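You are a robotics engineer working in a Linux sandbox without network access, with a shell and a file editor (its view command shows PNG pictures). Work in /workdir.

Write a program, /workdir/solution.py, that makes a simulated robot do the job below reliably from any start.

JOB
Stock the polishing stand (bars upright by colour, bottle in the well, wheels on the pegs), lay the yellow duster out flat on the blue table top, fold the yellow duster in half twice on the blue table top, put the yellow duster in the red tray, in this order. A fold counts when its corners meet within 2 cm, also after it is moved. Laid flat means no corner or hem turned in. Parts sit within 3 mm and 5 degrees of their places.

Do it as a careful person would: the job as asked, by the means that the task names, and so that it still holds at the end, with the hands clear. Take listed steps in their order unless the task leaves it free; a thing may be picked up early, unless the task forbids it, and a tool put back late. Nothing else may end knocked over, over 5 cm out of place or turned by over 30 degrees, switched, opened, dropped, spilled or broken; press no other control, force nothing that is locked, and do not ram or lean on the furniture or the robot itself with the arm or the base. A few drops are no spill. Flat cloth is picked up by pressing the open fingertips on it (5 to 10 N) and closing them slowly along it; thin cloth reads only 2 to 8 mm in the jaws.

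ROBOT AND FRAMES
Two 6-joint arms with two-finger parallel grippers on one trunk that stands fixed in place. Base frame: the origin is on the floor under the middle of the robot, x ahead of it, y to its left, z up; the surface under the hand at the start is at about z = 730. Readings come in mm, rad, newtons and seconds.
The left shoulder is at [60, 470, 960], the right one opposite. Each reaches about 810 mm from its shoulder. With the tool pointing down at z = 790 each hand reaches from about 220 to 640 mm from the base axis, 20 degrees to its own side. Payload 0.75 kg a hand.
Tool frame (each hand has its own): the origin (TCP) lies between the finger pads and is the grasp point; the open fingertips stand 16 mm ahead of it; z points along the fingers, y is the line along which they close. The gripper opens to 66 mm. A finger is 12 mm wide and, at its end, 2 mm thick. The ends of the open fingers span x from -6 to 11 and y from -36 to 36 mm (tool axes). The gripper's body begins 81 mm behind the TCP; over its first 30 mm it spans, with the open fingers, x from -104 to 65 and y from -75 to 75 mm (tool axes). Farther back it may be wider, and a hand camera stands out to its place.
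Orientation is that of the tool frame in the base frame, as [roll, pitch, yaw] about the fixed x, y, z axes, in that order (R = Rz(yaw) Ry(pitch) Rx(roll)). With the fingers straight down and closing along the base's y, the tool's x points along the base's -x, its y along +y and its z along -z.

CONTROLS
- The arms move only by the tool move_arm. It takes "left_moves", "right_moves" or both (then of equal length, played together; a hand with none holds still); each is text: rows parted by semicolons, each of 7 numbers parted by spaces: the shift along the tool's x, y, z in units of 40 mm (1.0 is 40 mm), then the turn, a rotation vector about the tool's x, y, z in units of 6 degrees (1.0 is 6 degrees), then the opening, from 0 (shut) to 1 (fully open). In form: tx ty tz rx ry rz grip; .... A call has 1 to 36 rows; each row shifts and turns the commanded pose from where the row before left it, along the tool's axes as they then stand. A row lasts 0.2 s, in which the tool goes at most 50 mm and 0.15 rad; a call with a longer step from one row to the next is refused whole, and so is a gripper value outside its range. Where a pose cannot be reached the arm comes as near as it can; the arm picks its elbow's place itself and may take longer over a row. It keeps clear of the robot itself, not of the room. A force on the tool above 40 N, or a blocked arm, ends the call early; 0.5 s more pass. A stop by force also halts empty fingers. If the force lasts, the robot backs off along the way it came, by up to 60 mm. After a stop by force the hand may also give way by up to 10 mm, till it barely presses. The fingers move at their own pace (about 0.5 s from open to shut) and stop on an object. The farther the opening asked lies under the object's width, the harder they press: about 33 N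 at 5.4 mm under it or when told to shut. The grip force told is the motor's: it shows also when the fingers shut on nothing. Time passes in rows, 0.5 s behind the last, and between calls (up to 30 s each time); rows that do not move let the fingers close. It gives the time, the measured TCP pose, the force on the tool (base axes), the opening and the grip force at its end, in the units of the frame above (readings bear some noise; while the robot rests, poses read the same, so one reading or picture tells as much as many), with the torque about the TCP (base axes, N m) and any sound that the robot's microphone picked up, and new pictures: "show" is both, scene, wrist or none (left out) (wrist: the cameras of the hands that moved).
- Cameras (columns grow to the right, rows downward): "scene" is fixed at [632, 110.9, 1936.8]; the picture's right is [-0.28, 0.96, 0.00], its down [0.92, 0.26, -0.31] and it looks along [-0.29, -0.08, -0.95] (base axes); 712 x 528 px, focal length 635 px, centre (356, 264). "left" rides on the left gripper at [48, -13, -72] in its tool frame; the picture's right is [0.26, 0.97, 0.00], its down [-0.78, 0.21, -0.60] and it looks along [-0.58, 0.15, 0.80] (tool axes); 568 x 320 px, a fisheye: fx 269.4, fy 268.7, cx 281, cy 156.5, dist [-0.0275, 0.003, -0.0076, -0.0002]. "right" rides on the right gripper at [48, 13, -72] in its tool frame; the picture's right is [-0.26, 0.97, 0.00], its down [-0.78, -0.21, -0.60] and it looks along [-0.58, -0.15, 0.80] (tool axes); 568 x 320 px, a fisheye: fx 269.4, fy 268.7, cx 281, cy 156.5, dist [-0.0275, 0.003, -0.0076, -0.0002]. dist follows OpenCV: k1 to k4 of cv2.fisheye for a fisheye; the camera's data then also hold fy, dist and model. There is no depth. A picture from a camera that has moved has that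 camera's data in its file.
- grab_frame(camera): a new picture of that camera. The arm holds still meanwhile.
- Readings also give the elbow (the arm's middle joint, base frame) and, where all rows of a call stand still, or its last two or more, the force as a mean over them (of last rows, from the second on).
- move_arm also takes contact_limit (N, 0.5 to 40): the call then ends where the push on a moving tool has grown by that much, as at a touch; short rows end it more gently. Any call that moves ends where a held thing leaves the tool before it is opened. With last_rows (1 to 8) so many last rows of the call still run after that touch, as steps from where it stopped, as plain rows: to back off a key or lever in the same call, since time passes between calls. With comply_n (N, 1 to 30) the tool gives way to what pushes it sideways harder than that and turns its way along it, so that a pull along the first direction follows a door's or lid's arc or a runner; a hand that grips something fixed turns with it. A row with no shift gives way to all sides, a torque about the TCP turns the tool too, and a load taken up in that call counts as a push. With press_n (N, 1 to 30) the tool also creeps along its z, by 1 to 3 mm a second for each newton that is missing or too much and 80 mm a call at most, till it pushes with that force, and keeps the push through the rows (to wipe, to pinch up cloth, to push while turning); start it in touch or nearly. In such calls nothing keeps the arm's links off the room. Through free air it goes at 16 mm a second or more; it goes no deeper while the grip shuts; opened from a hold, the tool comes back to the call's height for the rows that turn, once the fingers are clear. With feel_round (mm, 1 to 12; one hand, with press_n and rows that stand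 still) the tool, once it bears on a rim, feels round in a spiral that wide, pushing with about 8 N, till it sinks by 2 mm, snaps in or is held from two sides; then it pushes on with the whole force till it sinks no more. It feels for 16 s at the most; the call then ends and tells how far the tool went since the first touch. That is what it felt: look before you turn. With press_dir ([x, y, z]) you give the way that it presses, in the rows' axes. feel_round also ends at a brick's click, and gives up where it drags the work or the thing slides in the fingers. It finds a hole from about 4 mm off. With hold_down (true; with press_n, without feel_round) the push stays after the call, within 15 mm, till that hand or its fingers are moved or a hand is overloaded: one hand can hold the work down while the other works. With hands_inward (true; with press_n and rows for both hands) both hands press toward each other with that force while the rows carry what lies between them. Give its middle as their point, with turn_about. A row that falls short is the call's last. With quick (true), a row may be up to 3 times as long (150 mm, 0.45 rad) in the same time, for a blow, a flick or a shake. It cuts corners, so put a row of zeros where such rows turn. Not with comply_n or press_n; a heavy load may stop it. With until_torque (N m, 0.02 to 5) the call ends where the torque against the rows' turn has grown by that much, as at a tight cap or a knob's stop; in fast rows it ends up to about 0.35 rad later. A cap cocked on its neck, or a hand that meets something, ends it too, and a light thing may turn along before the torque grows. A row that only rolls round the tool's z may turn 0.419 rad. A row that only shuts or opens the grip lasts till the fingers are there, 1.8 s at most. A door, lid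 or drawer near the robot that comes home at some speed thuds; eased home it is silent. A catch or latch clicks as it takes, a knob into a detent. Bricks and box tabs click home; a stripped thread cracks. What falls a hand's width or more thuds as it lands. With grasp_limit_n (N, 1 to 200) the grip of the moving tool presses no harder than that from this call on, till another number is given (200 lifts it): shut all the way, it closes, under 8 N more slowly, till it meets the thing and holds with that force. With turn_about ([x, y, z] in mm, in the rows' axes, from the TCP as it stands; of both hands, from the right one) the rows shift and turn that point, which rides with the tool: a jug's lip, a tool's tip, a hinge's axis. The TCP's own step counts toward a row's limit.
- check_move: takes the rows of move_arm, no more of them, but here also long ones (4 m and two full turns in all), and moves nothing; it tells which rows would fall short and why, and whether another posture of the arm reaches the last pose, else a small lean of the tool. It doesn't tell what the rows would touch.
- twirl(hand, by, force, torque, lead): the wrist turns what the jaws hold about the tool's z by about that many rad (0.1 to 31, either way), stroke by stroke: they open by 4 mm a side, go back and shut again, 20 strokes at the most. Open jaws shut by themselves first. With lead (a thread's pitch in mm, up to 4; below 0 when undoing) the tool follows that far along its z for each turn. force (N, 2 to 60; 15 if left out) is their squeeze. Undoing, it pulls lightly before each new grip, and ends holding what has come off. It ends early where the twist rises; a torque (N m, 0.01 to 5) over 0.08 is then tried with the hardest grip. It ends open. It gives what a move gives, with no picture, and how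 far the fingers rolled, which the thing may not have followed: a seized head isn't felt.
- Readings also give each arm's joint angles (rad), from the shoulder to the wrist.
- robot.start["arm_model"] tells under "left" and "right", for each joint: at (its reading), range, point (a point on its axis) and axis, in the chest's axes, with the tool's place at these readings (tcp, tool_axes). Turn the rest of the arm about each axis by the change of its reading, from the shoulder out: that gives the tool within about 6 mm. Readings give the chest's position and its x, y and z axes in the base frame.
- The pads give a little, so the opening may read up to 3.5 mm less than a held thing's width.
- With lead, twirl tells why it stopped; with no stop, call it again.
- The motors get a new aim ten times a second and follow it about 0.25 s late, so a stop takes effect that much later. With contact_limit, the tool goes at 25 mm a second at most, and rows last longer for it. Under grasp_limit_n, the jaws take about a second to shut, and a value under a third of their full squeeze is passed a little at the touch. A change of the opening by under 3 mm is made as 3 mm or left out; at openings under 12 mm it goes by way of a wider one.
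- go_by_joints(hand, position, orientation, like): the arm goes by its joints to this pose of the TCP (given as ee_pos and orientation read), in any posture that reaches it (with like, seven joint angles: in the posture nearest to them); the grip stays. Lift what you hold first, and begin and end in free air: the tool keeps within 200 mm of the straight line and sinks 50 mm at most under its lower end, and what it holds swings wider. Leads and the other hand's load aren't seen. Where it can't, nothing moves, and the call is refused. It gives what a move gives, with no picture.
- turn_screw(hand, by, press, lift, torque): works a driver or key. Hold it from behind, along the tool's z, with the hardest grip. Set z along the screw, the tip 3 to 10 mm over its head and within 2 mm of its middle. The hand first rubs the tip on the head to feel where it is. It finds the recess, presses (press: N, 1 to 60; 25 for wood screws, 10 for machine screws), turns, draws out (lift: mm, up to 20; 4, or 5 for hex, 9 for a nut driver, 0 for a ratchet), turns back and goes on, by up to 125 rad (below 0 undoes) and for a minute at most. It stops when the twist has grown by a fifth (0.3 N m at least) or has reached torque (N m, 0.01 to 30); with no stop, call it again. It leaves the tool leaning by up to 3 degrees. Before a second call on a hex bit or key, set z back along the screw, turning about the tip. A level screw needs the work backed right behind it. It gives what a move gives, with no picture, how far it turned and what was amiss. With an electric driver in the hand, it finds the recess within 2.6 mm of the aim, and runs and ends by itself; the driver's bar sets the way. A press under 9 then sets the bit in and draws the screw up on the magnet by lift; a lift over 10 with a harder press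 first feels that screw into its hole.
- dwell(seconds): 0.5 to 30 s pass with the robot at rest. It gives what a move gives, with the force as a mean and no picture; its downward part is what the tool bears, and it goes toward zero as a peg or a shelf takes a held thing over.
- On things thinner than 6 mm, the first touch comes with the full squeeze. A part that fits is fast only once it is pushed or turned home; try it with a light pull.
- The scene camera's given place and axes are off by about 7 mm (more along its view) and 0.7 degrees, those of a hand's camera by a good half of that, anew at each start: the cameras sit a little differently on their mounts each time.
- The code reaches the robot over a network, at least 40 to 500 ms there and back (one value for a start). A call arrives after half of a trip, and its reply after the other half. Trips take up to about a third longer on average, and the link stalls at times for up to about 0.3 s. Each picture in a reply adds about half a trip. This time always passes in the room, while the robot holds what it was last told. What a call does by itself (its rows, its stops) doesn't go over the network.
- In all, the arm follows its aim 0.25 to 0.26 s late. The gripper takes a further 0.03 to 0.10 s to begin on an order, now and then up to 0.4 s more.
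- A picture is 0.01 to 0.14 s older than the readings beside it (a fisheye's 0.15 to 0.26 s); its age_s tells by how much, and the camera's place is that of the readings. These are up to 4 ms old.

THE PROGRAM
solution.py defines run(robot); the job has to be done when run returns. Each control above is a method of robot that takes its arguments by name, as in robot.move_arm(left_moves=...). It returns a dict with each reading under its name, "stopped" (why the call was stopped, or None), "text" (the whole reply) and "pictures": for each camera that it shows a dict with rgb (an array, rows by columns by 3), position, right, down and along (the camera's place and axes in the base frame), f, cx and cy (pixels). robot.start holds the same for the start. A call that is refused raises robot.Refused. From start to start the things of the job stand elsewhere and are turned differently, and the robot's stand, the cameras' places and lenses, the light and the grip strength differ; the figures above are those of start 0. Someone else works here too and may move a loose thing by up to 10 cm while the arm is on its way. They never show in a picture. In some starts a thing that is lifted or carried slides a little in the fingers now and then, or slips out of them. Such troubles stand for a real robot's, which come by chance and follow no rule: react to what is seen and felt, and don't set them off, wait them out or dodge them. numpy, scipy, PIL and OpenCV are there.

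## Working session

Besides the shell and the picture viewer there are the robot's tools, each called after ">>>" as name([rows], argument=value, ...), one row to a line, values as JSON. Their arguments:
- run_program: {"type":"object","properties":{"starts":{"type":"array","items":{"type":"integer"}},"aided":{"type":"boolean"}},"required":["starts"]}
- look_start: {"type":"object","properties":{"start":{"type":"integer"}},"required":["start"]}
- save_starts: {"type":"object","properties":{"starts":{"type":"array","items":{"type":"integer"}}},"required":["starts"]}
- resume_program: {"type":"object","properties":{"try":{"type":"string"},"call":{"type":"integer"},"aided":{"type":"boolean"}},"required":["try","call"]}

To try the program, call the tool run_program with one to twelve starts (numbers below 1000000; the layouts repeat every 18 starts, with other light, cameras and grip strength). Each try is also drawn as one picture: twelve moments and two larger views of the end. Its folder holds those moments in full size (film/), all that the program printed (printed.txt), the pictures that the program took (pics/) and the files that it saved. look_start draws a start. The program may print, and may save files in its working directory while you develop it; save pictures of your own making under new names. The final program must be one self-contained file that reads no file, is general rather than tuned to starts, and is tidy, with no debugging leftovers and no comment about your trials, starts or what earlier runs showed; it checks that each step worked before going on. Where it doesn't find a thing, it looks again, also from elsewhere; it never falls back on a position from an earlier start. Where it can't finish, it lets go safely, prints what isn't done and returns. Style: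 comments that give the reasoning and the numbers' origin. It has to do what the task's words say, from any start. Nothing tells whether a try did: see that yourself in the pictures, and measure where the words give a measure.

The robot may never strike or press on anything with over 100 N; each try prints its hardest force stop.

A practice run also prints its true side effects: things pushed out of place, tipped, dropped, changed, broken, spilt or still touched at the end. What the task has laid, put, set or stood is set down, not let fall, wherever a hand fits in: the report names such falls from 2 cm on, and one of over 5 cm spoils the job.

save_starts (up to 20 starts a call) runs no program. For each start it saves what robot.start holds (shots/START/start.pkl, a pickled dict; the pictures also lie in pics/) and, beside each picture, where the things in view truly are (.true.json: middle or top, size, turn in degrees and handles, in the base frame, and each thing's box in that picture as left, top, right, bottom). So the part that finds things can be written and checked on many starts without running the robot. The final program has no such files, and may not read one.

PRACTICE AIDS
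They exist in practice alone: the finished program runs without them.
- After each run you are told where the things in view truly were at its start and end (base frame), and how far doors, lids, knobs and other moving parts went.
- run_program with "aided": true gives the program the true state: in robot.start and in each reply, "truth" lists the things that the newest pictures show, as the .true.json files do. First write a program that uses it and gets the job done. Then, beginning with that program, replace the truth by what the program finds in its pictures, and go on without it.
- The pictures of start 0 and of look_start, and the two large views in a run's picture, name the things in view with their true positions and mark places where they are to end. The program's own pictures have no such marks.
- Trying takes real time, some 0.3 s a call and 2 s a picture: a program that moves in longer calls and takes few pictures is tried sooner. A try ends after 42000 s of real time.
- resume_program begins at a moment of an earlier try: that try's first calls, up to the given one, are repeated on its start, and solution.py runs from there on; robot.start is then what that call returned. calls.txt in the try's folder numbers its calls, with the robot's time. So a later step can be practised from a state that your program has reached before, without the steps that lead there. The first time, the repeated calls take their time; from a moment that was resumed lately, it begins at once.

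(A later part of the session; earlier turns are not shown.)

View /workdir/v/a.png

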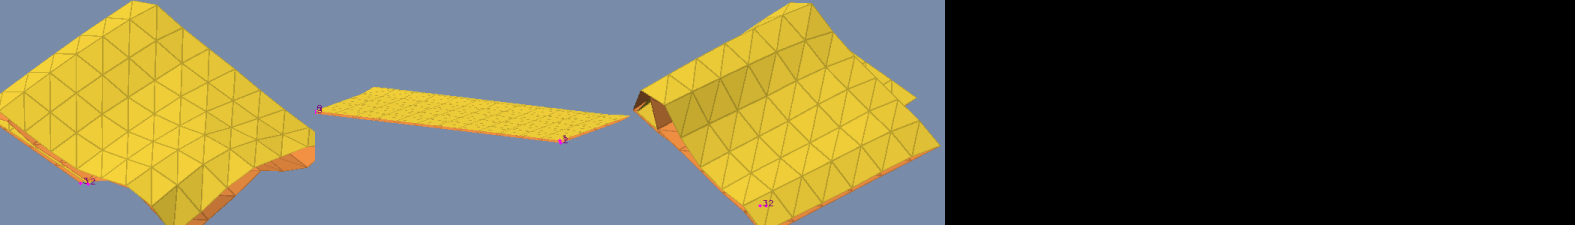

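```bash
cd /workdir/sim; cat > j8.py <<'E'
def job(r,w,c,P):
    a=dict(H=pick(95,105,115,125,135),ya=pick(-15,0,15,30),over=pick(0,10,20,30),top=pick(0,25,50),aside=pick(-20,0,20),speed=pick(13,22))
    P.update(a); f2u(w,c,**a)
E
sed -i 's/^import sweep; FILM=\[\]/import sweep; FILM=[]\ndef peek(w,tag): w.rig.snap(); print("  ",tag,w.rig.s.corners().astype(int).tolist())\nsweep.peek=peek/' e4.py; rm -f j8.log; nohup python3 sweep.py j8 900 >/dev/null 2>err1.txt &
```

```text
(no output)
```

>>> resume_program(try="124_start64", call=271, aided=true)

```text
start 64: the program ran to its end; ended at 685 s after 16 calls; force stops 0; side effects: none; picture: runs/125_start64/film.png
truly, at the start (base frame, mm): compound bar middle [349.0, -170.0, 766.0], turned 67.0 degrees; compound bar middle [390.0, -274.0, 766.0], turned -53.0 degrees; compound bar middle [391.0, -39.0, 766.0], turned -106.0 degrees; felt wheel middle [259.0, -108.0, 739.0], turned 2.0 degrees; felt wheel middle [256.0, -188.0, 739.0], turned 94.0 degrees; felt wheel middle [317.0, -275.0, 739.0], turned 72.0 degrees; polish bottle middle [299.0, -360.0, 770.0], turned -42.0 degrees; yellow duster middle [465.0, 96.0, 748.0], its own corners [[476.0, 79.0, 731.0], [472.0, -24.0, 731.0], [410.0, 76.0, 790.0], [486.0, 240.0, 731.0]], 27% lying open; blue table top top [442.0, 80.0, 730.0], turned 90.0 degrees; red tray top [400.0, 375.0, 734.0], turned 90.0 degrees
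truly, at the end (base frame, mm): compound bar middle [512.0, -142.0, 774.0], turned 90.0 degrees; compound bar middle [512.0, -202.0, 774.0], turned 90.0 degrees; compound bar middle [512.0, -263.0, 774.0], turned -90.0 degrees; felt wheel middle [450.0, -314.0, 747.0], turned 150.0 degrees; felt wheel middle [450.0, -230.0, 747.0], turned 105.0 degrees; felt wheel middle [450.0, -146.0, 747.0], turned 43.0 degrees; polish bottle middle [511.0, -329.0, 778.0], turned -23.0 degrees; yellow duster middle [367.0, 170.0, 737.0], its own corners [[434.0, 241.0, 759.0], [437.0, 211.0, 731.0], [441.0, 212.0, 732.0], [434.0, 251.0, 745.0]], 28% lying open; blue table top top [442.0, 80.0, 730.0], turned 90.0 degrees; red tray top [400.0, 375.0, 734.0], turned 90.0 degrees; brown spares box left lid wing middle [282.0, -685.0, 731.0], turned to 0.0 degrees (shut 90.0, open 0.0); brown spares box lid flap middle [378.0, -587.0, 731.0], turned to 0.0 degrees (shut 90.0, open 0.0); brown spares box lid middle [378.0, -688.0, 731.0], turned to 0.0 degrees (shut 90.0, open 0.0); white tray middle [142.0, 682.0, 740.0], turned 0.0 degrees; brown spares box left back ear middle [272.0, -795.0, 731.0], turned to 0.0 degrees (shut 90.0, open 0.0); brown spares box back wall middle [378.0, -795.0, 731.0], turned to -0.0 degrees (shut 90.0, open 0.0)
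truly, parts that move: brown spares box left lid wing turns from 90 (shut) to 0 (open) degrees: 0 at the start, 0 to 0 on the way, 0 at the end; brown spares box lid flap turns from 90 (shut) to 0 (open) degrees: 0 at the start, 0 to 0 on the way, 0 at the end; brown spares box lid turns from 90 (shut) to 0 (open) degrees: 0 at the start, 0 to 0 on the way, 0 at the end; brown spares box left back ear turns from 90 (shut) to 0 (open) degrees: 0 at the start, 0 to 0 on the way, 0 at the end; brown spares box back wall turns from 90 (shut) to 0 (open) degrees: -0 at the start, -0 to -0 on the way, -0 at the end; brown spares box right lid wing turns from 90 (shut) to 0 (open) degrees: 0 at the start, 0 to 0 on the way, 0 at the end
```

```bash
cd /workdir; dev/o.sh 1; cd sim; python3 an.py j8
```

```text
02:23
runs/125_start64
[271 JOB f2u(w,c,H=115,spy=True); c=rel(w,'f2u')
[277 held 4.20
[278 held [[366,-72,4],[435,209,1],[438,210,2],[369,-64,4]] top 27.00
[278 R 110.30
[280 apex [[381,62,131],[436,210,1],[440,211,2],[389,70,119]] top 131.00
[282 down [[412,168,29],[437,211,1],[441,212,2],[412,181,27]] top 50.00
[287 = f2u [[61,75,29],[68,46,1],[72,47,2],[60,85,15]] top 29 GAP [42 40] [149. 160.] short 14 fill 0.974 -7 None
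166 median 85.30000000000001 ok 0.02 lost 45
c       14..15: 99 0% | 15..17: 88 0% | 17..18: 79 2% | 18..20: 74 5%
yld     43..44: 99 0% | 44..47: 86 2% | 47..52: 81 4% | 52..55: 94 1%
mut     0.58..0.64: 80 4% | 0.64..0.77: 81 1% | 0.77..0.83: 99 0% | 0.83..0.88: 97 0%
muc     0.58..0.64: 80 4% | 0.64..0.77: 81 1% | 0.77..0.83: 99 0% | 0.83..0.88: 97 0%
turn    0: 74 1% | 1: 99 2%
H       95: 82 0% | 105: 80 2% | 115: 80 0% | 125: 88 6% | 135: 87 0%
ya      -15: 94 0% | 0: 86 0% | 15: 81 5% | 30: 84 2%
over    0: 77 7% | 10: 90 0% | 20: 86 0% | 30: 86 0%
aside   -20: 88 0% | 0: 92 0% | 20: 77 4%
speed   13: 89 3% | 22: 80 0%
```

```bash
cd /workdir; cat dev/raw.py dev/tv.py; ls runs/125_start64; python3 dev/tv.py 4 2 130,170 125_start64:278,280,282,287
```

```text
"""python3 dev/raw.py cols scale run:nums : raw pictures (scene cropped round the cloth)"""
import sys; sys.path.insert(0,'/workdir/dev')
from off import *
ims=[];labels=[]
for a in sys.argv[3:]:
    run,nums=a.split(':'); d=glob.glob('/workdir/runs/%s*'%run)[0]
    fs=sorted(glob.glob(d+'/v*.pkl')) if nums=='all' else [d+'/v%03d.pkl'%int(n) for n in nums.split(',')]
    for f in fs:
        v=load(f); labels.append(run+' '+f[-7:-4]); im=img(v)
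        for t in v.truth or []:
            if t['name']=='yellow duster':
                for k,c in enumerate(t['own_corners']):
                    u=v.project(np.array(c)); dots(im,u,r=2); cv2.putText(im,str(k),(int(u[0])+4,int(u[1])-3),0,.4,(255,0,255),1)
        if v.name=='scene':
            tx,ty=v.d['given']['table'][:2]; u=v.project(np.array([380,ty,800.])).astype(int)
            x0=int(np.clip(u[0]-190,0,712-380)); y0=int(np.clip(u[1]-107,0,528-214)); im=cv2.resize(im[y0:y0+214,x0:x0+380],(568,320),interpolation=cv2.INTER_CUBIC)
        ims.append(im)
show(ims,int(sys.argv[1]),float(sys.argv[2]),labels)
"""python3 dev/tv.py cols res x0,x1 half_y run:nums ... : top views centred on the cloth, true corners marked"""
import sys,re,os; sys.path.insert(0,'/workdir/dev')
from off import *
def topview(v,res,hx,hy,h=2,centre=None):
    t=[t for t in v.truth or [] if t['name']=='yellow duster']
    c=np.array(t[0]['own_corners']) if t else None
    m=cloth_in(v).frame()[0] if centre is None else centre
    xs=np.arange(-hx,hx,res)+m[0]; ys=np.arange(-hy,hy,res)+m[1]
    P=np.stack([*np.meshgrid(xs,ys,indexing='ij'),np.full((len(xs),len(ys)),730.+h)],-1)
    px=v.project(P).astype(np.float32)
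    im=cv2.remap(v.rgb.astype(np.uint8),px[...,0],px[...,1],cv2.INTER_CUBIC)
    if t and not os.environ.get('NOMARK'):
        for k,p in enumerate(c):
            q=v.lift(v.project(np.array(p)),h); u=(int((q[1]-ys[0])/res),int((q[0]-xs[0])/res))
            cv2.circle(im,u,2,(255,0,255),-1); cv2.putText(im,'%d:%d'%(k,p[2]-730),(u[0]+4,u[1]-3),0,.35,(255,0,255),1)
    return im
if __name__=='__main__':
    ims=[];labels=[]; res=float(sys.argv[2]); hx,hy=map(float,sys.argv[3].split(','))
    for a in sys.argv[4:]:
        run,nums=a.split(':')
        for d in sorted(glob.glob('/workdir/runs/%s'%run) or glob.glob('/workdir/runs/%s*'%run)):
            have=[int(f.split('/v')[-1][:-4]) for f in glob.glob(d+'/v*.pkl')]
            if nums.startswith('tag='):
                ns=[int(l[1:].split()[0]) for l in open(d+'/out.txt') if re.search(r'\] (= )?(%s)\b'%nums[4:].replace(',','|'),l)]
                ns=sorted(set(max(h for h in have if h<=n) for n in ns))
            else: ns=sorted(have) if nums=='all' else [int(n) for n in nums.split(',')]
            for n in ns:
                v=load(d+'/v%03d.pkl'%n)
                if v.name!='scene': continue
                labels.append(d.split('start')[-1]+' %d'%n); ims.append(topview(v,res,hx,hy))
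    show(ims,int(sys.argv[1]),1,labels)
calls.txt
ck272.pkl
ck287.pkl
film
film.png
out.txt
pics
printed.txt
solution.py
v272.pkl
v278.pkl
v280.pkl
v282.pkl
v287.pkl
```

View /workdir/v/a.png

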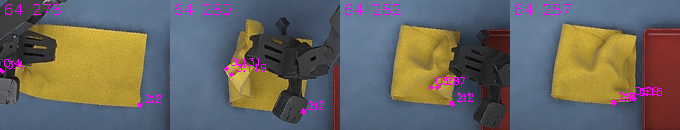

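```bash
cd /workdir; python3 dev/tv.py 4 0.8 110,160 125_start64:278,280,282,287; grep pressed runs/125_start64/out.txt; python3 - <<'E'
import pickle,numpy as np
for n in (272,278,280,282):
    d=pickle.load(open('/workdir/runs/125_start64/v%d.pkl'%n,'rb')); p,R,w=d['hands']['left']; print(n,(p+R@(3.4,0,16)).round(),[x['own_corners'] for x in d['truth'] if x['name']=='yellow duster'])
E
```

```text
[276 663s 782w] pressed left [333.8 -34.1 731.7] [0.3 1.5 0.5] [-8.6 15.1 11.9] heading -7.74 lean 2.29
272 [272. 635. 954.] [[[400.0, -67.0, 731.0], [436.0, 228.0, 731.0], [440.0, 230.0, 732.0], [399.0, -62.0, 733.0]]]
278 [341. -22. 732.] [[[366.0, -72.0, 734.0], [435.0, 209.0, 731.0], [438.0, 210.0, 732.0], [369.0, -64.0, 734.0]]]
280 [351.  96. 829.] [[[381.0, 62.0, 861.0], [436.0, 210.0, 731.0], [440.0, 211.0, 732.0], [389.0, 70.0, 849.0]]]
282 [369. 206. 749.] [[[412.0, 168.0, 759.0], [437.0, 211.0, 731.0], [441.0, 212.0, 732.0], [412.0, 181.0, 757.0]]]
```

View /workdir/v/a.png

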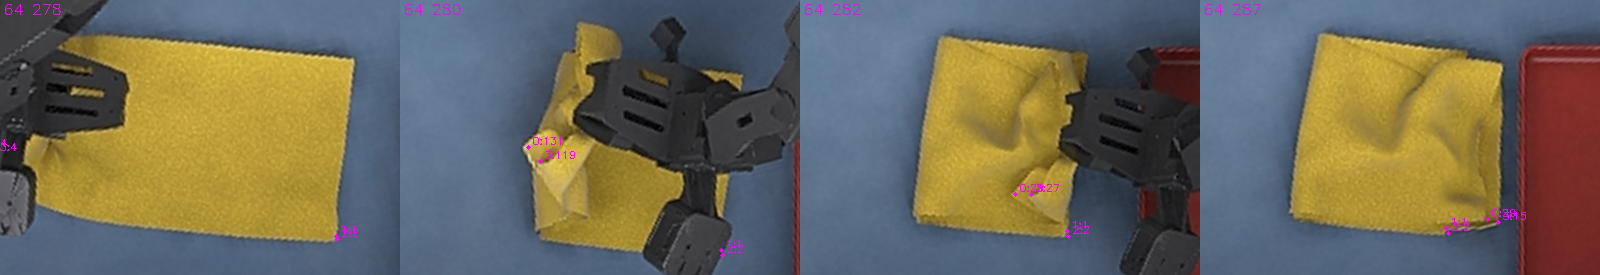

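```bash
cd /workdir
cat >> dev/folds.py <<'E'
def hands_path(arm, stations, speed):
    """stations: point, heading, tilt toward +x, tilt toward -y (deg)"""
    R = arm.pose.R; h = heading_of(arm.pose); v = rotvec(R @ hand_turn(h).T) / DEG
    h = stations[0][1] + wrap(h - stations[0][1] * DEG) / DEG
    rows = paced([(*tips(arm), h, -v[1], -v[0]), *((*p, *a) for p, *a in stations)], speed)[1:]
    out = []
    for r in rows:
        R = rot(np.array([-r[5], -r[4], 0]) * DEG) @ hand_turn(r[3] * DEG); out.append(Pose(r[:3] - R @ PINCH, R))
    room = min(arm.room(p) for p in out)
    if room < 0.01: note('ROOM', room, np.argmin([arm.room(p) for p in out]), len(out))
    return out
def f2n(w, cloth, span=40., depth=10., inset=12., R=132., far=35., over=0., dx=0., speed=16, spy=False, low=12, h0=90):
    arm, (middle, ahead, size) = w.left, cloth.frame(); left = left_of(ahead); h = angle_of(ahead) / DEG
    O, length = cloth.chord(middle - (size[0] / 2 - 25) * ahead, left, 12); O = O - (25 - depth) * ahead; L = length / 2 - inset
    w.pinch(arm, tips_at(at(O + L * left, 0), (h + h0) * DEG), span)
    if spy: peek(w, 'held')
    def S(a, r): return at(O + r * np.cos(a * DEG) * left + r * np.sin(a * DEG) * np.sin(far * DEG) * ahead, r * np.sin(a * DEG) * np.cos(far * DEG)), h + h0 - a, 5, 15 * a / 180
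    w.bear({arm: hands_path(arm, [S(a, R) for a in (20, 45, 70, 90)], speed)})
    if spy: peek(w, 'apex')
    w.bear({arm: hands_path(arm, [S(a, R) for a in (115, 140, 162)] + [(at(O - (L + over) * left + dx * ahead, low), h + h0 - 180, 5, 15)], speed)})
    if spy: peek(w, 'down')
    w.let_go(arm); w.spine = O - depth * ahead, ahead
def rehang(w, cloth, span=44., depth=11., inset=13., oinset=13., tension=4., hang=124., sweep=60., speed=20, low=12, spy=False, x=PLATFORM_X + 110, high=28):
    O, ahead = w.spine; left = left_of(ahead)
    centre, width = cloth.chord(O - 73 * left + 25 * ahead, left, 8)
    spots = []
    for side, ins in ((1, oinset), (-1, inset)):
        m, d = cloth.chord(centre + side * (width / 2 - ins - 6) * left, ahead, 8); spots.append(m - (d / 2 - depth) * ahead + side * 6 * left)
    note('width', width, (spots[0] - O) @ np.c_[ahead, left], (spots[1] - O) @ np.c_[ahead, left])
    pair = w.best_pair(*(w.pinch_options(arm, spot, left, (0,), span) for arm, spot in zip(w.arms, spots)))
    apart = w.pinch_both(*pair[1:], span, together=True) + tension
    if spy: peek(w, 'held')
    here = (tips(w.left) + tips(w.right))[:2] / 2
    end, way = np.array([x, here[1]]), rot_z(SKEW)[:2, 0]; start = end + (hang + sweep) * way
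    lay = [(hang + sweep - 12, hang + 2), (hang, 0.86 * hang), (0.72 * hang, 0.72 * hang), (0.45 * hang, 0.56 * hang), (0.2 * hang, 0.32 * hang), (3, 24), (0, low)]
    w.carry_both([at(here + 40 * way, 0.6 * hang), at(here + 80 * way, hang + high), at(start, hang + high)], apart, 15, yaw=SKEW)
    if spy: peek(w, 'hung')
    w.carry_both([at(end + step * way, height) for step, height in lay], apart, speed, yaw=SKEW)
    w.let_go(*w.arms); w.spine = end - 20 * way + 73 * left_of(way), way
E
cd sim; timeout 500 python3 e4.py j7 "[0,1,4,7]" "r.view=dict(az=-25,el=30,scale=1.3); f2n(w,c,spy=True); c=r.report(); r.film[-3:-2]=[]; rehang(w,c,spy=True)" a 5
```

```text
{'c': 14, 'yld': 44, 'mut': 0.77, 'muc': 0.77, 'b': 0.2, 'turn': 0, 'k': 0}
lost
{'c': 14, 'yld': 54, 'mut': 0.73, 'muc': 0.73, 'b': 0.2, 'turn': 1, 'k': 1}
   held [[301, -140, 3], [390, 138, 3], [388, 139, 1], [302, -140, 1]]
   apex [[312, -149, 3], [344, 17, 1], [348, 43, 2], [313, -145, 1]]
   down [[304, -158, 3], [289, -125, 5], [292, -121, 8], [309, -151, 1]]
=  [[71, -86, 4], [56, -51, 6], [67, -37, 8], [75, -78, 1]] top 37 GAP [49 49] [148. 167.] t 7
   width 170.67 [-16.9 -31.1] [  24.1 -175.7]Traceback (most recent call last):
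  File "/workdir/sim/e4.py", line 9, in <module>
    try: exec(A[3]); r.report('end'); r.snap(az=45,el=45,scale=2)
         ~~~~^^^^^^
  File "<string>", line 1, in <module>
  File "<string>", line 99, in rehang
TypeError: 'NoneType' object is not subscriptable
```

View /workdir/v/a.png

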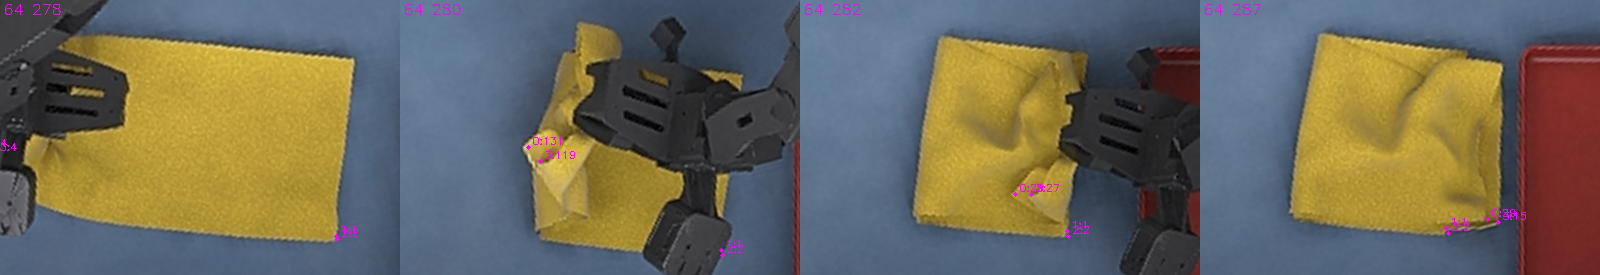

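```bash
cd /workdir; cat > dev/queue.txt <<'E'
f2n(w,c,spy=True); c=rel(w,'f2n')
E
./b.sh main_k5
```

```text
(no output)
```

>>> resume_program(try="124_start64", call=271, aided=true)

```text
start 64: the program ran to its end; ended at 689 s after 15 calls; force stops 0; side effects: none; picture: runs/126_start64/film.png
truly, at the start (base frame, mm): compound bar middle [349.0, -170.0, 766.0], turned 67.0 degrees; compound bar middle [390.0, -274.0, 766.0], turned -53.0 degrees; compound bar middle [391.0, -39.0, 766.0], turned -106.0 degrees; felt wheel middle [259.0, -108.0, 739.0], turned 2.0 degrees; felt wheel middle [256.0, -188.0, 739.0], turned 94.0 degrees; felt wheel middle [317.0, -275.0, 739.0], turned 72.0 degrees; polish bottle middle [299.0, -360.0, 770.0], turned -42.0 degrees; yellow duster middle [465.0, 96.0, 748.0], its own corners [[476.0, 79.0, 731.0], [472.0, -24.0, 731.0], [410.0, 76.0, 790.0], [486.0, 240.0, 731.0]], 27% lying open; blue table top top [442.0, 80.0, 730.0], turned 90.0 degrees; red tray top [400.0, 375.0, 734.0], turned 90.0 degrees
truly, at the end (base frame, mm): compound bar middle [512.0, -142.0, 774.0], turned 90.0 degrees; compound bar middle [512.0, -202.0, 774.0], turned 90.0 degrees; compound bar middle [512.0, -263.0, 774.0], turned -90.0 degrees; felt wheel middle [450.0, -314.0, 747.0], turned 150.0 degrees; felt wheel middle [450.0, -230.0, 747.0], turned 105.0 degrees; felt wheel middle [450.0, -146.0, 747.0], turned 43.0 degrees; polish bottle middle [511.0, -329.0, 778.0], turned -23.0 degrees; yellow duster middle [331.0, 9.0, 735.0], its own corners [[390.0, -74.0, 731.0], [388.0, -48.0, 751.0], [381.0, -74.0, 744.0], [390.0, -70.0, 733.0]], 27% lying open; blue table top top [442.0, 80.0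, 730.0], turned 90.0 degrees; red tray top [400.0, 375.0, 734.0], turned 90.0 degrees; brown spares box left lid wing middle [282.0, -685.0, 731.0], turned to 0.0 degrees (shut 90.0, open 0.0); brown spares box lid flap middle [378.0, -587.0, 731.0], turned to 0.0 degrees (shut 90.0, open 0.0); brown spares box lid middle [378.0, -688.0, 731.0], turned to 0.0 degrees (shut 90.0, open 0.0); white tray middle [142.0, 682.0, 740.0], turned 0.0 degrees; brown spares box left back ear middle [272.0, -795.0, 731.0], turned to 0.0 degrees (shut 90.0, open 0.0); brown spares box back wall middle [378.0, -795.0, 731.0], turned to -0.0 degrees (shut 90.0, open 0.0)
truly, parts that move: brown spares box left lid wing turns from 90 (shut) to 0 (open) degrees: 0 at the start, 0 to 0 on the way, 0 at the end; brown spares box lid flap turns from 90 (shut) to 0 (open) degrees: 0 at the start, 0 to 0 on the way, 0 at the end; brown spares box lid turns from 90 (shut) to 0 (open) degrees: 0 at the start, 0 to 0 on the way, 0 at the end; brown spares box left back ear turns from 90 (shut) to 0 (open) degrees: 0 at the start, 0 to 0 on the way, 0 at the end; brown spares box back wall turns from 90 (shut) to 0 (open) degrees: -0 at the start, -0 to -0 on the way, -0 at the end; brown spares box right lid wing turns from 90 (shut) to 0 (open) degrees: 0 at the start, 0 to 0 on the way, 0 at the end
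```

```bash
cd /workdir; dev/o.sh 1; python3 dev/tv.py 4 0.8 110,160 126_start64:all
```

```text
02:31
runs/126_start64
[271 JOB f2n(w,c,spy=True); c=rel(w,'f2n')
[277 pinched left [-0.3 -0.2  3.3] [-2.8  0.5  6.9] 5.40
[278 held [[403,-62,1],[426,233,1],[430,235,2],[401,-57,3]] top 16.00
[280 apex [[402,-62,1],[438,112,17],[431,87,1],[401,-57,3]] top 112.00
[282 down [[390,-74,1],[387,-48,21],[381,-75,14],[389,-71,3]] top 27.00
[286 = f2n [[72,-71,1],[66,-46,21],[63,-73,14],[71,-68,3]] top 26 GAP [33 27] [148. 149.] short 7 fill 0.999 -8 None
```

View /workdir/v/a.png

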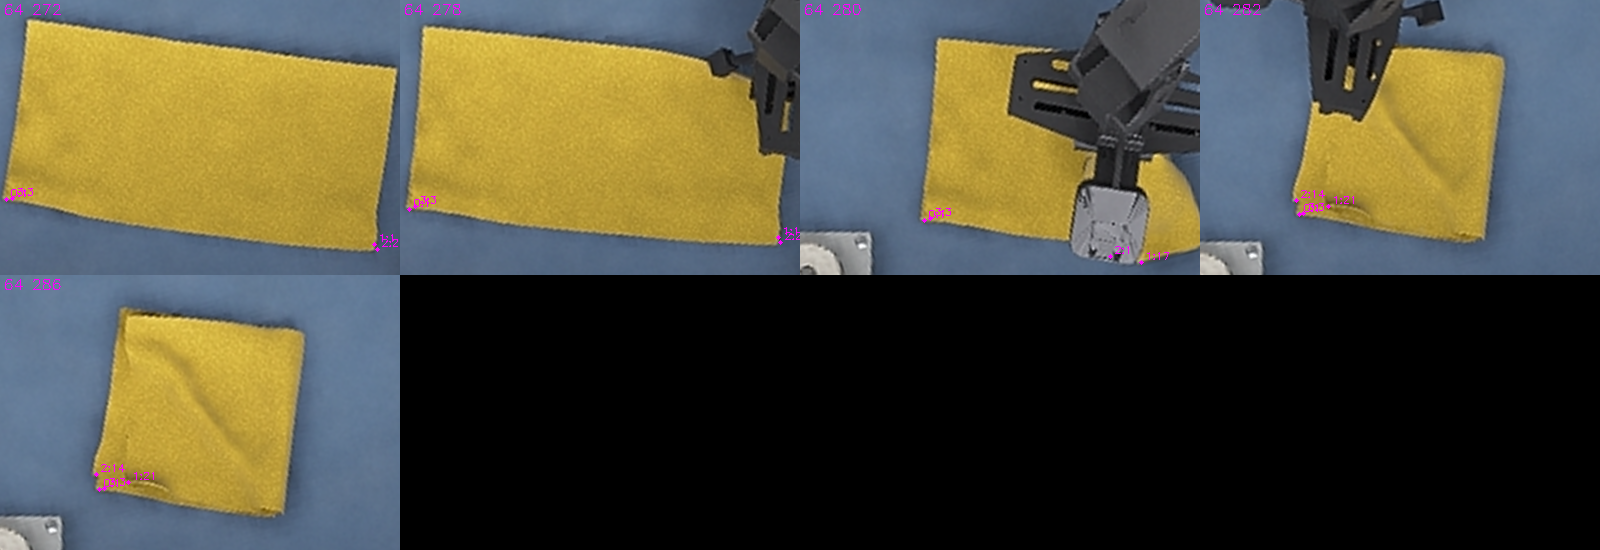

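```bash
cd /workdir; cat > dev/queue.txt <<'E'
f2n(w,c,far=10,R=134,over=6,spy=True); c=rel(w,'f2n')
f2n(w,c,far=30,R=138,over=8,dx=-4,speed=26,span=34,depth=8); c=rel(w,'f2n')
E
cd sim; cat > j9.py <<'E'
def job(r,w,c,P):
    a=dict(far=pick(-20,0,20,35,50),R=pick(126,134,142,150),over=pick(0,8,16),dx=pick(-8,0,8),speed=pick(14,22,32),inset=pick(10,25))
    a['R']+=12-a['inset']; P.update(a); P['R']-=12-a['inset']; f2n(w,c,span=46,depth=14,**a)
E
rm -f j9.log; for i in 1 2; do nohup python3 sweep.py j9 300 >/dev/null 2>err1.txt & done
```

```text
(no output)
```

>>> resume_program(try="124_start64", call=271, aided=true)

```text
start 64: the program ran to its end; ended at 689 s after 15 calls; force stops 0; side effects: none; picture: runs/127_start64/film.png
truly, at the start (base frame, mm): compound bar middle [349.0, -170.0, 766.0], turned 67.0 degrees; compound bar middle [390.0, -274.0, 766.0], turned -53.0 degrees; compound bar middle [391.0, -39.0, 766.0], turned -106.0 degrees; felt wheel middle [259.0, -108.0, 739.0], turned 2.0 degrees; felt wheel middle [256.0, -188.0, 739.0], turned 94.0 degrees; felt wheel middle [317.0, -275.0, 739.0], turned 72.0 degrees; polish bottle middle [299.0, -360.0, 770.0], turned -42.0 degrees; yellow duster middle [465.0, 96.0, 748.0], its own corners [[476.0, 79.0, 731.0], [472.0, -24.0, 731.0], [410.0, 76.0, 790.0], [486.0, 240.0, 731.0]], 27% lying open; blue table top top [442.0, 80.0, 730.0], turned 90.0 degrees; red tray top [400.0, 375.0, 734.0], turned 90.0 degrees
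truly, at the end (base frame, mm): compound bar middle [512.0, -142.0, 774.0], turned 90.0 degrees; compound bar middle [512.0, -202.0, 774.0], turned 90.0 degrees; compound bar middle [512.0, -263.0, 774.0], turned -90.0 degrees; felt wheel middle [450.0, -314.0, 747.0], turned 150.0 degrees; felt wheel middle [450.0, -230.0, 747.0], turned 105.0 degrees; felt wheel middle [450.0, -146.0, 747.0], turned 43.0 degrees; polish bottle middle [511.0, -329.0, 778.0], turned -23.0 degrees; yellow duster middle [322.0, 12.0, 737.0], its own corners [[403.0, -55.0, 731.0], [377.0, 10.0, 757.0], [366.0, -4.0, 748.0], [402.0, -51.0, 733.0]], 25% lying open; blue table top top [442.0, 80.0, 730.0], turned 90.0 degrees; red tray top [400.0, 375.0, 734.0], turned 90.0 degrees; brown spares box left lid wing middle [282.0, -685.0, 731.0], turned to 0.0 degrees (shut 90.0, open 0.0); brown spares box lid flap middle [378.0, -587.0, 731.0], turned to 0.0 degrees (shut 90.0, open 0.0); brown spares box lid middle [378.0, -688.0, 731.0], turned to 0.0 degrees (shut 90.0, open 0.0); white tray middle [142.0, 682.0, 740.0], turned 0.0 degrees; brown spares box left back ear middle [272.0, -795.0, 731.0], turned to 0.0 degrees (shut 90.0, open 0.0); brown spares box back wall middle [378.0, -795.0, 731.0], turned to -0.0 degrees (shut 90.0, open 0.0)
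truly, parts that move: brown spares box left lid wing turns from 90 (shut) to 0 (open) degrees: 0 at the start, 0 to 0 on the way, 0 at the end; brown spares box lid flap turns from 90 (shut) to 0 (open) degrees: 0 at the start, 0 to 0 on the way, 0 at the end; brown spares box lid turns from 90 (shut) to 0 (open) degrees: 0 at the start, 0 to 0 on the way, 0 at the end; brown spares box left back ear turns from 90 (shut) to 0 (open) degrees: 0 at the start, 0 to 0 on the way, 0 at the end; brown spares box back wall turns from 90 (shut) to 0 (open) degrees: -0 at the start, -0 to -0 on the way, -0 at the end; brown spares box right lid wing turns from 90 (shut) to 0 (open) degrees: 0 at the start, 0 to 0 on the way, 0 at the end
```

>>> resume_program(try="124_start64", call=271, aided=true)

```text
start 64: the program ran to its end; ended at 688 s after 12 calls; force stops 0; side effects: none; picture: runs/128_start64/film.png
truly, at the start (base frame, mm): compound bar middle [349.0, -170.0, 766.0], turned 67.0 degrees; compound bar middle [390.0, -274.0, 766.0], turned -53.0 degrees; compound bar middle [391.0, -39.0, 766.0], turned -106.0 degrees; felt wheel middle [259.0, -108.0, 739.0], turned 2.0 degrees; felt wheel middle [256.0, -188.0, 739.0], turned 94.0 degrees; felt wheel middle [317.0, -275.0, 739.0], turned 72.0 degrees; polish bottle middle [299.0, -360.0, 770.0], turned -42.0 degrees; yellow duster middle [465.0, 96.0, 748.0], its own corners [[476.0, 79.0, 731.0], [472.0, -24.0, 731.0], [410.0, 76.0, 790.0], [486.0, 240.0, 731.0]], 27% lying open; blue table top top [442.0, 80.0, 730.0], turned 90.0 degrees; red tray top [400.0, 375.0, 734.0], turned 90.0 degrees
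truly, at the end (base frame, mm): compound bar middle [512.0, -142.0, 774.0], turned 90.0 degrees; compound bar middle [512.0, -202.0, 774.0], turned 90.0 degrees; compound bar middle [512.0, -263.0, 774.0], turned -90.0 degrees; felt wheel middle [450.0, -314.0, 747.0], turned 150.0 degrees; felt wheel middle [450.0, -230.0, 747.0], turned 105.0 degrees; felt wheel middle [450.0, -146.0, 747.0], turned 43.0 degrees; polish bottle middle [511.0, -329.0, 778.0], turned -23.0 degrees; yellow duster middle [329.0, 7.0, 737.0], its own corners [[396.0, -71.0, 731.0], [379.0, -2.0, 736.0], [351.0, 4.0, 733.0], [395.0, -66.0, 733.0]], 26% lying open; blue table top top [442.0, 80.0, 730.0], turned 90.0 degrees; red tray top [400.0, 375.0, 734.0], turned 90.0 degrees; brown spares box left lid wing middle [282.0, -685.0, 731.0], turned to 0.0 degrees (shut 90.0, open 0.0); brown spares box lid flap middle [378.0, -587.0, 731.0], turned to 0.0 degrees (shut 90.0, open 0.0); brown spares box lid middle [378.0, -688.0, 731.0], turned to 0.0 degrees (shut 90.0, open 0.0); white tray middle [142.0, 682.0, 740.0], turned 0.0 degrees; brown spares box left back ear middle [272.0, -795.0, 731.0], turned to 0.0 degrees (shut 90.0, open 0.0); brown spares box back wall middle [378.0, -795.0, 731.0], turned to -0.0 degrees (shut 90.0, open 0.0)
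truly, parts that move: brown spares box left lid wing turns from 90 (shut) to 0 (open) degrees: 0 at the start, 0 to 0 on the way, 0 at the end; brown spares box lid flap turns from 90 (shut) to 0 (open) degrees: 0 at the start, 0 to 0 on the way, 0 at the end; brown spares box lid turns from 90 (shut) to 0 (open) degrees: 0 at the start, 0 to 0 on the way, 0 at the end; brown spares box left back ear turns from 90 (shut) to 0 (open) degrees: 0 at the start, 0 to 0 on the way, 0 at the end; brown spares box back wall turns from 90 (shut) to 0 (open) degrees: -0 at the start, -0 to -0 on the way, -0 at the end; brown spares box right lid wing turns from 90 (shut) to 0 (open) degrees: 0 at the start, 0 to 0 on the way, 0 at the end
```

```bash
cd /workdir; dev/o.sh 2; python3 dev/tv.py 4 0.8 110,160 127_start64:280,282,286 128_start64:tag=f2n; cd sim; python3 an.py j9
```

```text
02:50
runs/127_start64
[271 JOB f2n(w,c,far=10,R=134,over=6,spy=True); c=rel(w,'f2n')
[277 pinched left [ 1.4 -0.1  3.3] [-0.7 -0.5  7.9] 2.70
[278 held [[403,-63,1],[430,230,1],[434,232,2],[401,-58,3]] top 16.00
[280 apex [[407,-53,1],[316,181,23],[355,146,19],[405,-49,3]] top 138.00
[282 down [[404,-55,1],[374,2,33],[364,-6,22],[402,-51,3]] top 38.00
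[286 = f2n [[82,-61,1],[55,4,27],[44,-10,18],[81,-57,3]] top 30 GAP [75 70] [163. 131.] short 23 fill 0.992 -1 None
runs/128_start64
[271 JOB f2n(w,c,far=30,R=138,over=8,dx=-4,speed=26,span=34,depth=8); c=rel(w,'f2n')
[277 pinched left [ 0.6 -0.   3.1] [ 0.9 -0.6  6.9] 3.60
[283 = f2n [[75,-68,1],[52,-1,6],[23,2,3],[74,-63,3]] top 46 GAP [87 87] [152. 142.] short 7 fill 1.001 -5 None
141 median 99.0 ok 0.0 lost 99
c       14..15: 99 0% | 15..17: 99 0% | 17..18: 99 0% | 18..20: 99 0%
yld     43..44: 99 0% | 44..47: 99 0% | 47..53: 99 0% | 53..55: 99 0%
mut     0.58..0.66: 99 0% | 0.66..0.77: 99 0% | 0.77..0.83: 99 0% | 0.83..0.88: 99 0%
muc     0.58..0.66: 99 0% | 0.66..0.77: 99 0% | 0.77..0.83: 99 0% | 0.83..0.88: 99 0%
turn    0: 99 0% | 1: 99 0%
far     -20: 99 0% | 0: 99 0% | 20: 99 0% | 35: 99 0% | 50: 99 0%
R       126: 99 0% | 134: 99 0% | 142: 99 0% | 150: 99 0%
over    0: 99 0% | 8: 99 0% | 16: 99 0%
dx      -8: 99 0% | 0: 99 0% | 8: 99 0%
speed   14: 99 0% | 22: 99 0% | 32: 99 0%
inset   10: 99 0% | 25: 99 0%
```

View /workdir/v/a.png

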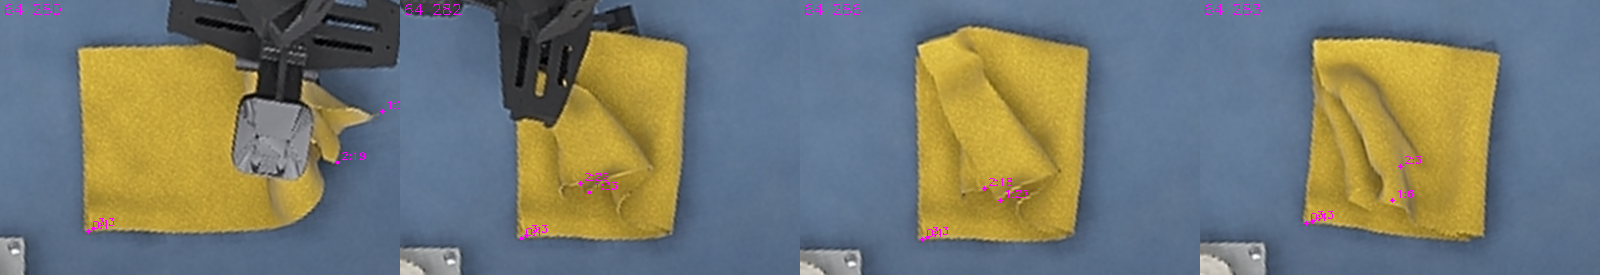

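```bash
cd /workdir; python3 - <<'E'
s=open('src/80_fold.py').read()
s=s.replace("end = np.array([PLATFORM_X + 110, np.clip(100","end = np.array([SPINE_X, np.clip(100").replace("SCOOP = 19.0 ","SPINE_X = PLATFORM_X + 145\nSCOOP = 19.0 ")
open('src/80_fold.py','w').write(s)
s=open('dev/folds.py').read().replace("x=PLATFORM_X + 110, high=28","x=SPINE_X, high=28"); open('dev/folds.py','w').write(s)
E
echo 124_start64/ck255.pkl >> dev/resume.txt
cat > dev/queue.txt <<'E'
w.fold_across(c); c=rel(w,'f1'); f2n(w,c,over=4); c=rel(w,'f2n'); rehang(w,c,spy=True); c=rel(w,'re'); rehang(w,c); c=rel(w,'re')
E
./b.sh main_k5; cd sim; cat > j10.py <<'E'
def strip(k):
    g=np.random.default_rng(k); mu=round(g.uniform(.55,.9),2); P=dict(c=[14,15,16,17,18,20][k//2],yld=round(g.uniform(40,55)),mut=mu,muc=mu,b=.2); r=Rig(**P); w=r.w; w.settle=lambda *a:0; f='/workdir/sim/st/h%d.pkl'%k; r.park()
    if not os.path.exists(f):
        r.flat(noise=4,turn=k%2,seed=k); go=w.let_go; w.let_go=lambda *a: go(w.right); w.fold_across(w.duster()); w.let_go=go; pickle.dump((r.s.save(),tips(w.left),tips(w.right)),open(f,'wb'))
    S,l,rt=pickle.load(open(f,'rb')); r.park(); r.s.load(S); a=w.left
    X=r.s.X(); top=X[np.argmax(X[:,2]*(X[:,1]>l[1]-30))]; tilt=np.arctan2(top[0]-l[0],top[2]-9)
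    r.fly(a,tips_at(l,82*DEG,0,tilt),opening=6); k2=r.s.clamp('left'); a.width=3.6; a.opening=0; r.held['left']=5.5; r.s.row({},0.2); w.ends=l,rt
    return r,{**P,'turn':k%2,'k':k,'layers':k2}
def turn(w,far=35,R=132,lead=0,lean=0,pitch=0,elead=0,elean=0,epitch=0,over=0,speed=16,late=0,spy=False):
    a=w.left; l,rt=w.ends; O=(l+rt)[:2]/2; left=unit((l-rt)[:2]); ahead=-left_of(left); L=norm((l-rt)[:2])/2; rows=[]
    for t in (15,30,50,70,90,110,130,150,165,180):
        s=np.sin(t*DEG); u=t/180; r=L+(R-L)*s+over*u; f=(far+late*(2*u-1))*DEG
        rows.append((*at(O+r*np.cos(t*DEG)*left+r*s*np.sin(f)*ahead,12*(1-s)+r*s*np.cos(f)),82-t-lead*s-elead*u,lean*s+elean*u,pitch*s+epitch*u))
    path=[tips_at(q[:3],*q[3:]*DEG) for q in paced([(*l,82,0,0),*rows],speed)[1:]]
    for part in np.array_split(np.arange(len(path)),4 if spy else 1):
        w.bear({a:[path[i] for i in part]})
        if spy: peek(w,'')
    w.let_go(a); w.spine=O-20*ahead,ahead
def job(r,w,c,P):
    a=dict(far=U(15,70),R=U(105,145),lead=U(-30,50),lean=U(-30,30),pitch=U(-30,30),elead=U(-10,30),elean=U(-20,30),epitch=U(-30,30),over=U(-4,10),speed=U(14,34),late=U(-25,25))
    P.update(a); turn(w,**a)
E
rm -f j10.log; timeout 300 python3 e4.py j10 "[0,1,4]" "r.view=dict(az=-25,el=30,scale=1.3); turn(w,spy=True)" a 5;  for i in 1 2; do nohup python3 sweep.py j10 1000 >/dev/null 2>err1.txt & done
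```

```text
   pinched both 3.60 3.60
{'c': 14, 'yld': 44, 'mut': 0.77, 'muc': 0.77, 'b': 0.2, 'turn': 0, 'k': 0, 'layers': 2}
    [[429, -66, 1], [430, -68, 3], [465, 219, 9], [449, 224, 8]]
    [[436, -74, 1], [437, -76, 3], [452, 73, 1], [429, 102, 10]]
    [[437, -73, 1], [437, -77, 3], [447, 24, 1], [440, 45, 2]]
    [[436, -74, 1], [436, -78, 3], [431, -37, 5], [429, -35, 8]]
= end [[72, -82, 1], [72, -86, 4], [76, -37, 6], [62, -36, 8]] top 29 GAP [51 51] [148. 171.] t 20
   pinched both 3.60 3.60
{'c': 14, 'yld': 54, 'mut': 0.73, 'muc': 0.73, 'b': 0.2, 'turn': 1, 'k': 1, 'layers': 2}
    [[435, -68, 3], [441, 223, 2], [439, 225, 1], [427, -68, 1]]
    [[436, -71, 3], [434, 76, 1], [445, 102, 1], [435, -66, 1]]
    [[434, -72, 3], [444, 7, 1], [448, 16, 2], [435, -66, 1]]
    [[430, -79, 3], [428, -37, 5], [431, -32, 8], [433, -71, 1]]
= end [[74, -77, 4], [46, -74, 6], [58, -64, 8], [77, -70, 1]] top 27 GAP [32 32] [153. 149.] t 38
   pinched both 3.60 3.60
{'c': 16, 'yld': 48, 'mut': 0.88, 'muc': 0.88, 'b': 0.2, 'turn': 0, 'k': 4, 'layers': 2}
    [[427, -66, 1], [431, -68, 3], [467, 219, 11], [452, 224, 11]]
    [[430, -62, 1], [431, -65, 3], [443, 34, 5], [421, 73, 22]]
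    [[430, -62, 1], [431, -65, 3], [448, 2, 1], [435, 16, 6]]
    [[430, -62, 1], [430, -66, 3], [429, -48, 5], [429, -40, 8]]
= end [[72, -71, 1], [72, -76, 4], [73, -58, 6], [77, -50, 8]] top 29 GAP [27 27] [148. 149.] t 56
```

>>> resume_program(try="124_start64", call=255, aided=true)

```text
start 64: the program ran to its end; ended at 791 s after 62 calls; force stops 0; side effects: none; picture: runs/129_start64/film.png
truly, at the start (base frame, mm): compound bar middle [349.0, -170.0, 766.0], turned 67.0 degrees; compound bar middle [390.0, -274.0, 766.0], turned -53.0 degrees; compound bar middle [391.0, -39.0, 766.0], turned -106.0 degrees; felt wheel middle [259.0, -108.0, 739.0], turned 2.0 degrees; felt wheel middle [256.0, -188.0, 739.0], turned 94.0 degrees; felt wheel middle [317.0, -275.0, 739.0], turned 72.0 degrees; polish bottle middle [299.0, -360.0, 770.0], turned -42.0 degrees; yellow duster middle [465.0, 96.0, 748.0], its own corners [[476.0, 79.0, 731.0], [472.0, -24.0, 731.0], [410.0, 76.0, 790.0], [486.0, 240.0, 731.0]], 27% lying open; blue table top top [442.0, 80.0, 730.0], turned 90.0 degrees; red tray top [400.0, 375.0, 734.0], turned 90.0 degrees
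truly, at the end (base frame, mm): compound bar middle [512.0, -142.0, 774.0], turned 90.0 degrees; compound bar middle [512.0, -202.0, 774.0], turned 90.0 degrees; compound bar middle [512.0, -263.0, 774.0], turned -90.0 degrees; felt wheel middle [450.0, -314.0, 747.0], turned 150.0 degrees; felt wheel middle [450.0, -230.0, 747.0], turned 105.0 degrees; felt wheel middle [450.0, -146.0, 747.0], turned 43.0 degrees; polish bottle middle [511.0, -329.0, 778.0], turned -23.0 degrees; yellow duster middle [404.0, 46.0, 741.0], its own corners [[433.0, 37.0, 731.0], [428.0, -53.0, 744.0], [425.0, -83.0, 731.0], [430.0, 33.0, 732.0]], 34% lying open; blue table top top [442.0, 80.0, 730.0], turned 90.0 degrees; red tray top [400.0, 375.0, 734.0], turned 90.0 degrees; brown spares box left lid wing middle [282.0, -685.0, 731.0], turned to 0.0 degrees (shut 90.0, open 0.0); brown spares box lid flap middle [378.0, -587.0, 731.0], turned to 0.0 degrees (shut 90.0, open 0.0); brown spares box lid middle [378.0, -688.0, 731.0], turned to 0.0 degrees (shut 90.0, open 0.0); white tray middle [142.0, 682.0, 740.0], turned 0.0 degrees; brown spares box left back ear middle [272.0, -795.0, 731.0], turned to 0.0 degrees (shut 90.0, open 0.0); brown spares box back wall middle [378.0, -795.0, 731.0], turned to -0.0 degrees (shut 90.0, open 0.0)
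truly, parts that move: brown spares box left lid wing turns from 90 (shut) to 0 (open) degrees: 0 at the start, 0 to 0 on the way, 0 at the end; brown spares box lid flap turns from 90 (shut) to 0 (open) degrees: 0 at the start, 0 to 0 on the way, 0 at the end; brown spares box lid turns from 90 (shut) to 0 (open) degrees: 0 at the start, 0 to 0 on the way, 0 at the end; brown spares box left back ear turns from 90 (shut) to 0 (open) degrees: 0 at the start, 0 to 0 on the way, 0 at the end; brown spares box back wall turns from 90 (shut) to 0 (open) degrees: -0 at the start, -0 to -0 on the way, -0 at the end; brown spares box right lid wing turns from 90 (shut) to 0 (open) degrees: 0 at the start, 0 to 0 on the way, 0 at the end
```

```bash
cd /workdir; dev/o.sh 1; python3 dev/tv.py 4 0.8 110,160 129_start64:all; cd sim; python3 an.py j10
```

```text
03:15
runs/129_start64
[255 JOB w.fold_across(c); c=rel(w,'f1'); f2n(w,c,over=4); c=rel(w,'f2n'); rehang(w,c,spy=True); c=rel(w,'re'); rehang(w,c); c=rel(w,'re')
[265 pinched both 5.40 5.70
[272 = f1 [[68,-147,1],[65,150,1],[69,153,2],[68,-143,3]] top 14 GAP [(5,5),(4,4)] [150. 297.] short 4 fill 0.994 -7 None
[277 pinched left [0.7 0.  3.3] [-0.3 -0.3  8.2] 5.70
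[283 = f2n [[72,-70,1],[72,-51,20],[66,-72,11],[73,-66,2]] top 26 GAP [26 22] [148. 149.] short 5 fill 1.000 -8 None
[283 width 148.76 [ -0.1 -24.3] [   1.3 -147. ]
[292 pinched both 3.60 4.80
[293 held [[413,-77,1],[416,-57,21],[406,-78,10],[415,-74,1]] top 26.00
[295 hung [[444,7,1],[519,-63,26],[491,-93,24],[446,6,1]] top 165.00
[301 = re [[67,-15,1],[66,-60,13],[72,-91,1],[69,-19,2]] top 35 GAP [75 75] [147. 191.] short 95 fill 0.978 -10 None
[301 width 148.04 [21.7  1.6] [   8.8 -120.4]
[310 pinched both 3.30 6.90
[317 = re [[37,7,1],[62,-79,14],[70,-109,1],[35,2,2]] top 48 GAP [116 116] [144. 223.] short 38 fill 0.891 -20 None
382 median 38.2 ok 0.25 lost 0
c       14..15: 49 15% | 15..17: 42 20% | 17..18: 31 28% | 18..20: 32 32%
yld     43..44: 36 24% | 44..45: 36 21% | 45..52: 44 25% | 52..55: 46 21%
mut     0.58..0.64: 61 12% | 0.64..0.74: 31 23% | 0.74..0.83: 42 20% | 0.83..0.88: 32 34%
muc     0.58..0.64: 61 12% | 0.64..0.74: 31 23% | 0.74..0.83: 42 20% | 0.83..0.88: 32 34%
turn    0: 30 29% | 1: 51 20%
far     15.1..31.6: 61 13% | 31.6..42.5: 43 24% | 42.5..55.6: 28 33% | 55.6..69.9: 31 29%
R       105..116: 57 14% | 116..126: 46 20% | 126..135: 46 24% | 135..145: 25 39%
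lead    -29.9..-7.38: 44 20% | -7.38..9.8: 44 25% | 9.8..28.8: 36 31% | 28.8..49.8: 33 21%
lean    -29.8..-13.7: 54 12% | -13.7..1.8: 49 20% | 1.8..16.9: 38 24% | 16.9..30: 24 41%
pitch   -29.9..-15.1: 34 21% | -15.1..0.1: 44 29% | 0.1..14.7: 43 28% | 14.7..29.8: 36 21%
elead   -10..-0.125: 47 17% | -0.125..10.1: 36 26% | 10.1..20.1: 29 31% | 20.1..29.9: 46 24%
elean   -20..-7.3: 48 22% | -7.3..5.4: 46 21% | 5.4..18.7: 34 27% | 18.7..29.9: 31 27%
epitch  -29.9..-15: 31 33% | -15..-0.45: 28 36% | -0.45..14.1: 36 18% | 14.1..29.9: 54 10%
over    -3.9..-0.475: 50 12% | -0.475..3.05: 43 23% | 3.05..6.9: 30 28% | 6.9..10: 31 37%
speed   14..18.5: 44 22% | 18.5..23.1: 32 31% | 23.1..28.5: 47 23% | 28.5..33.9: 34 21%
late    -24.7..-11.5: 58 14% | -11.5..0.05: 33 30% | 0.05..13.3: 36 28% | 13.3..24.9: 34 26%
```

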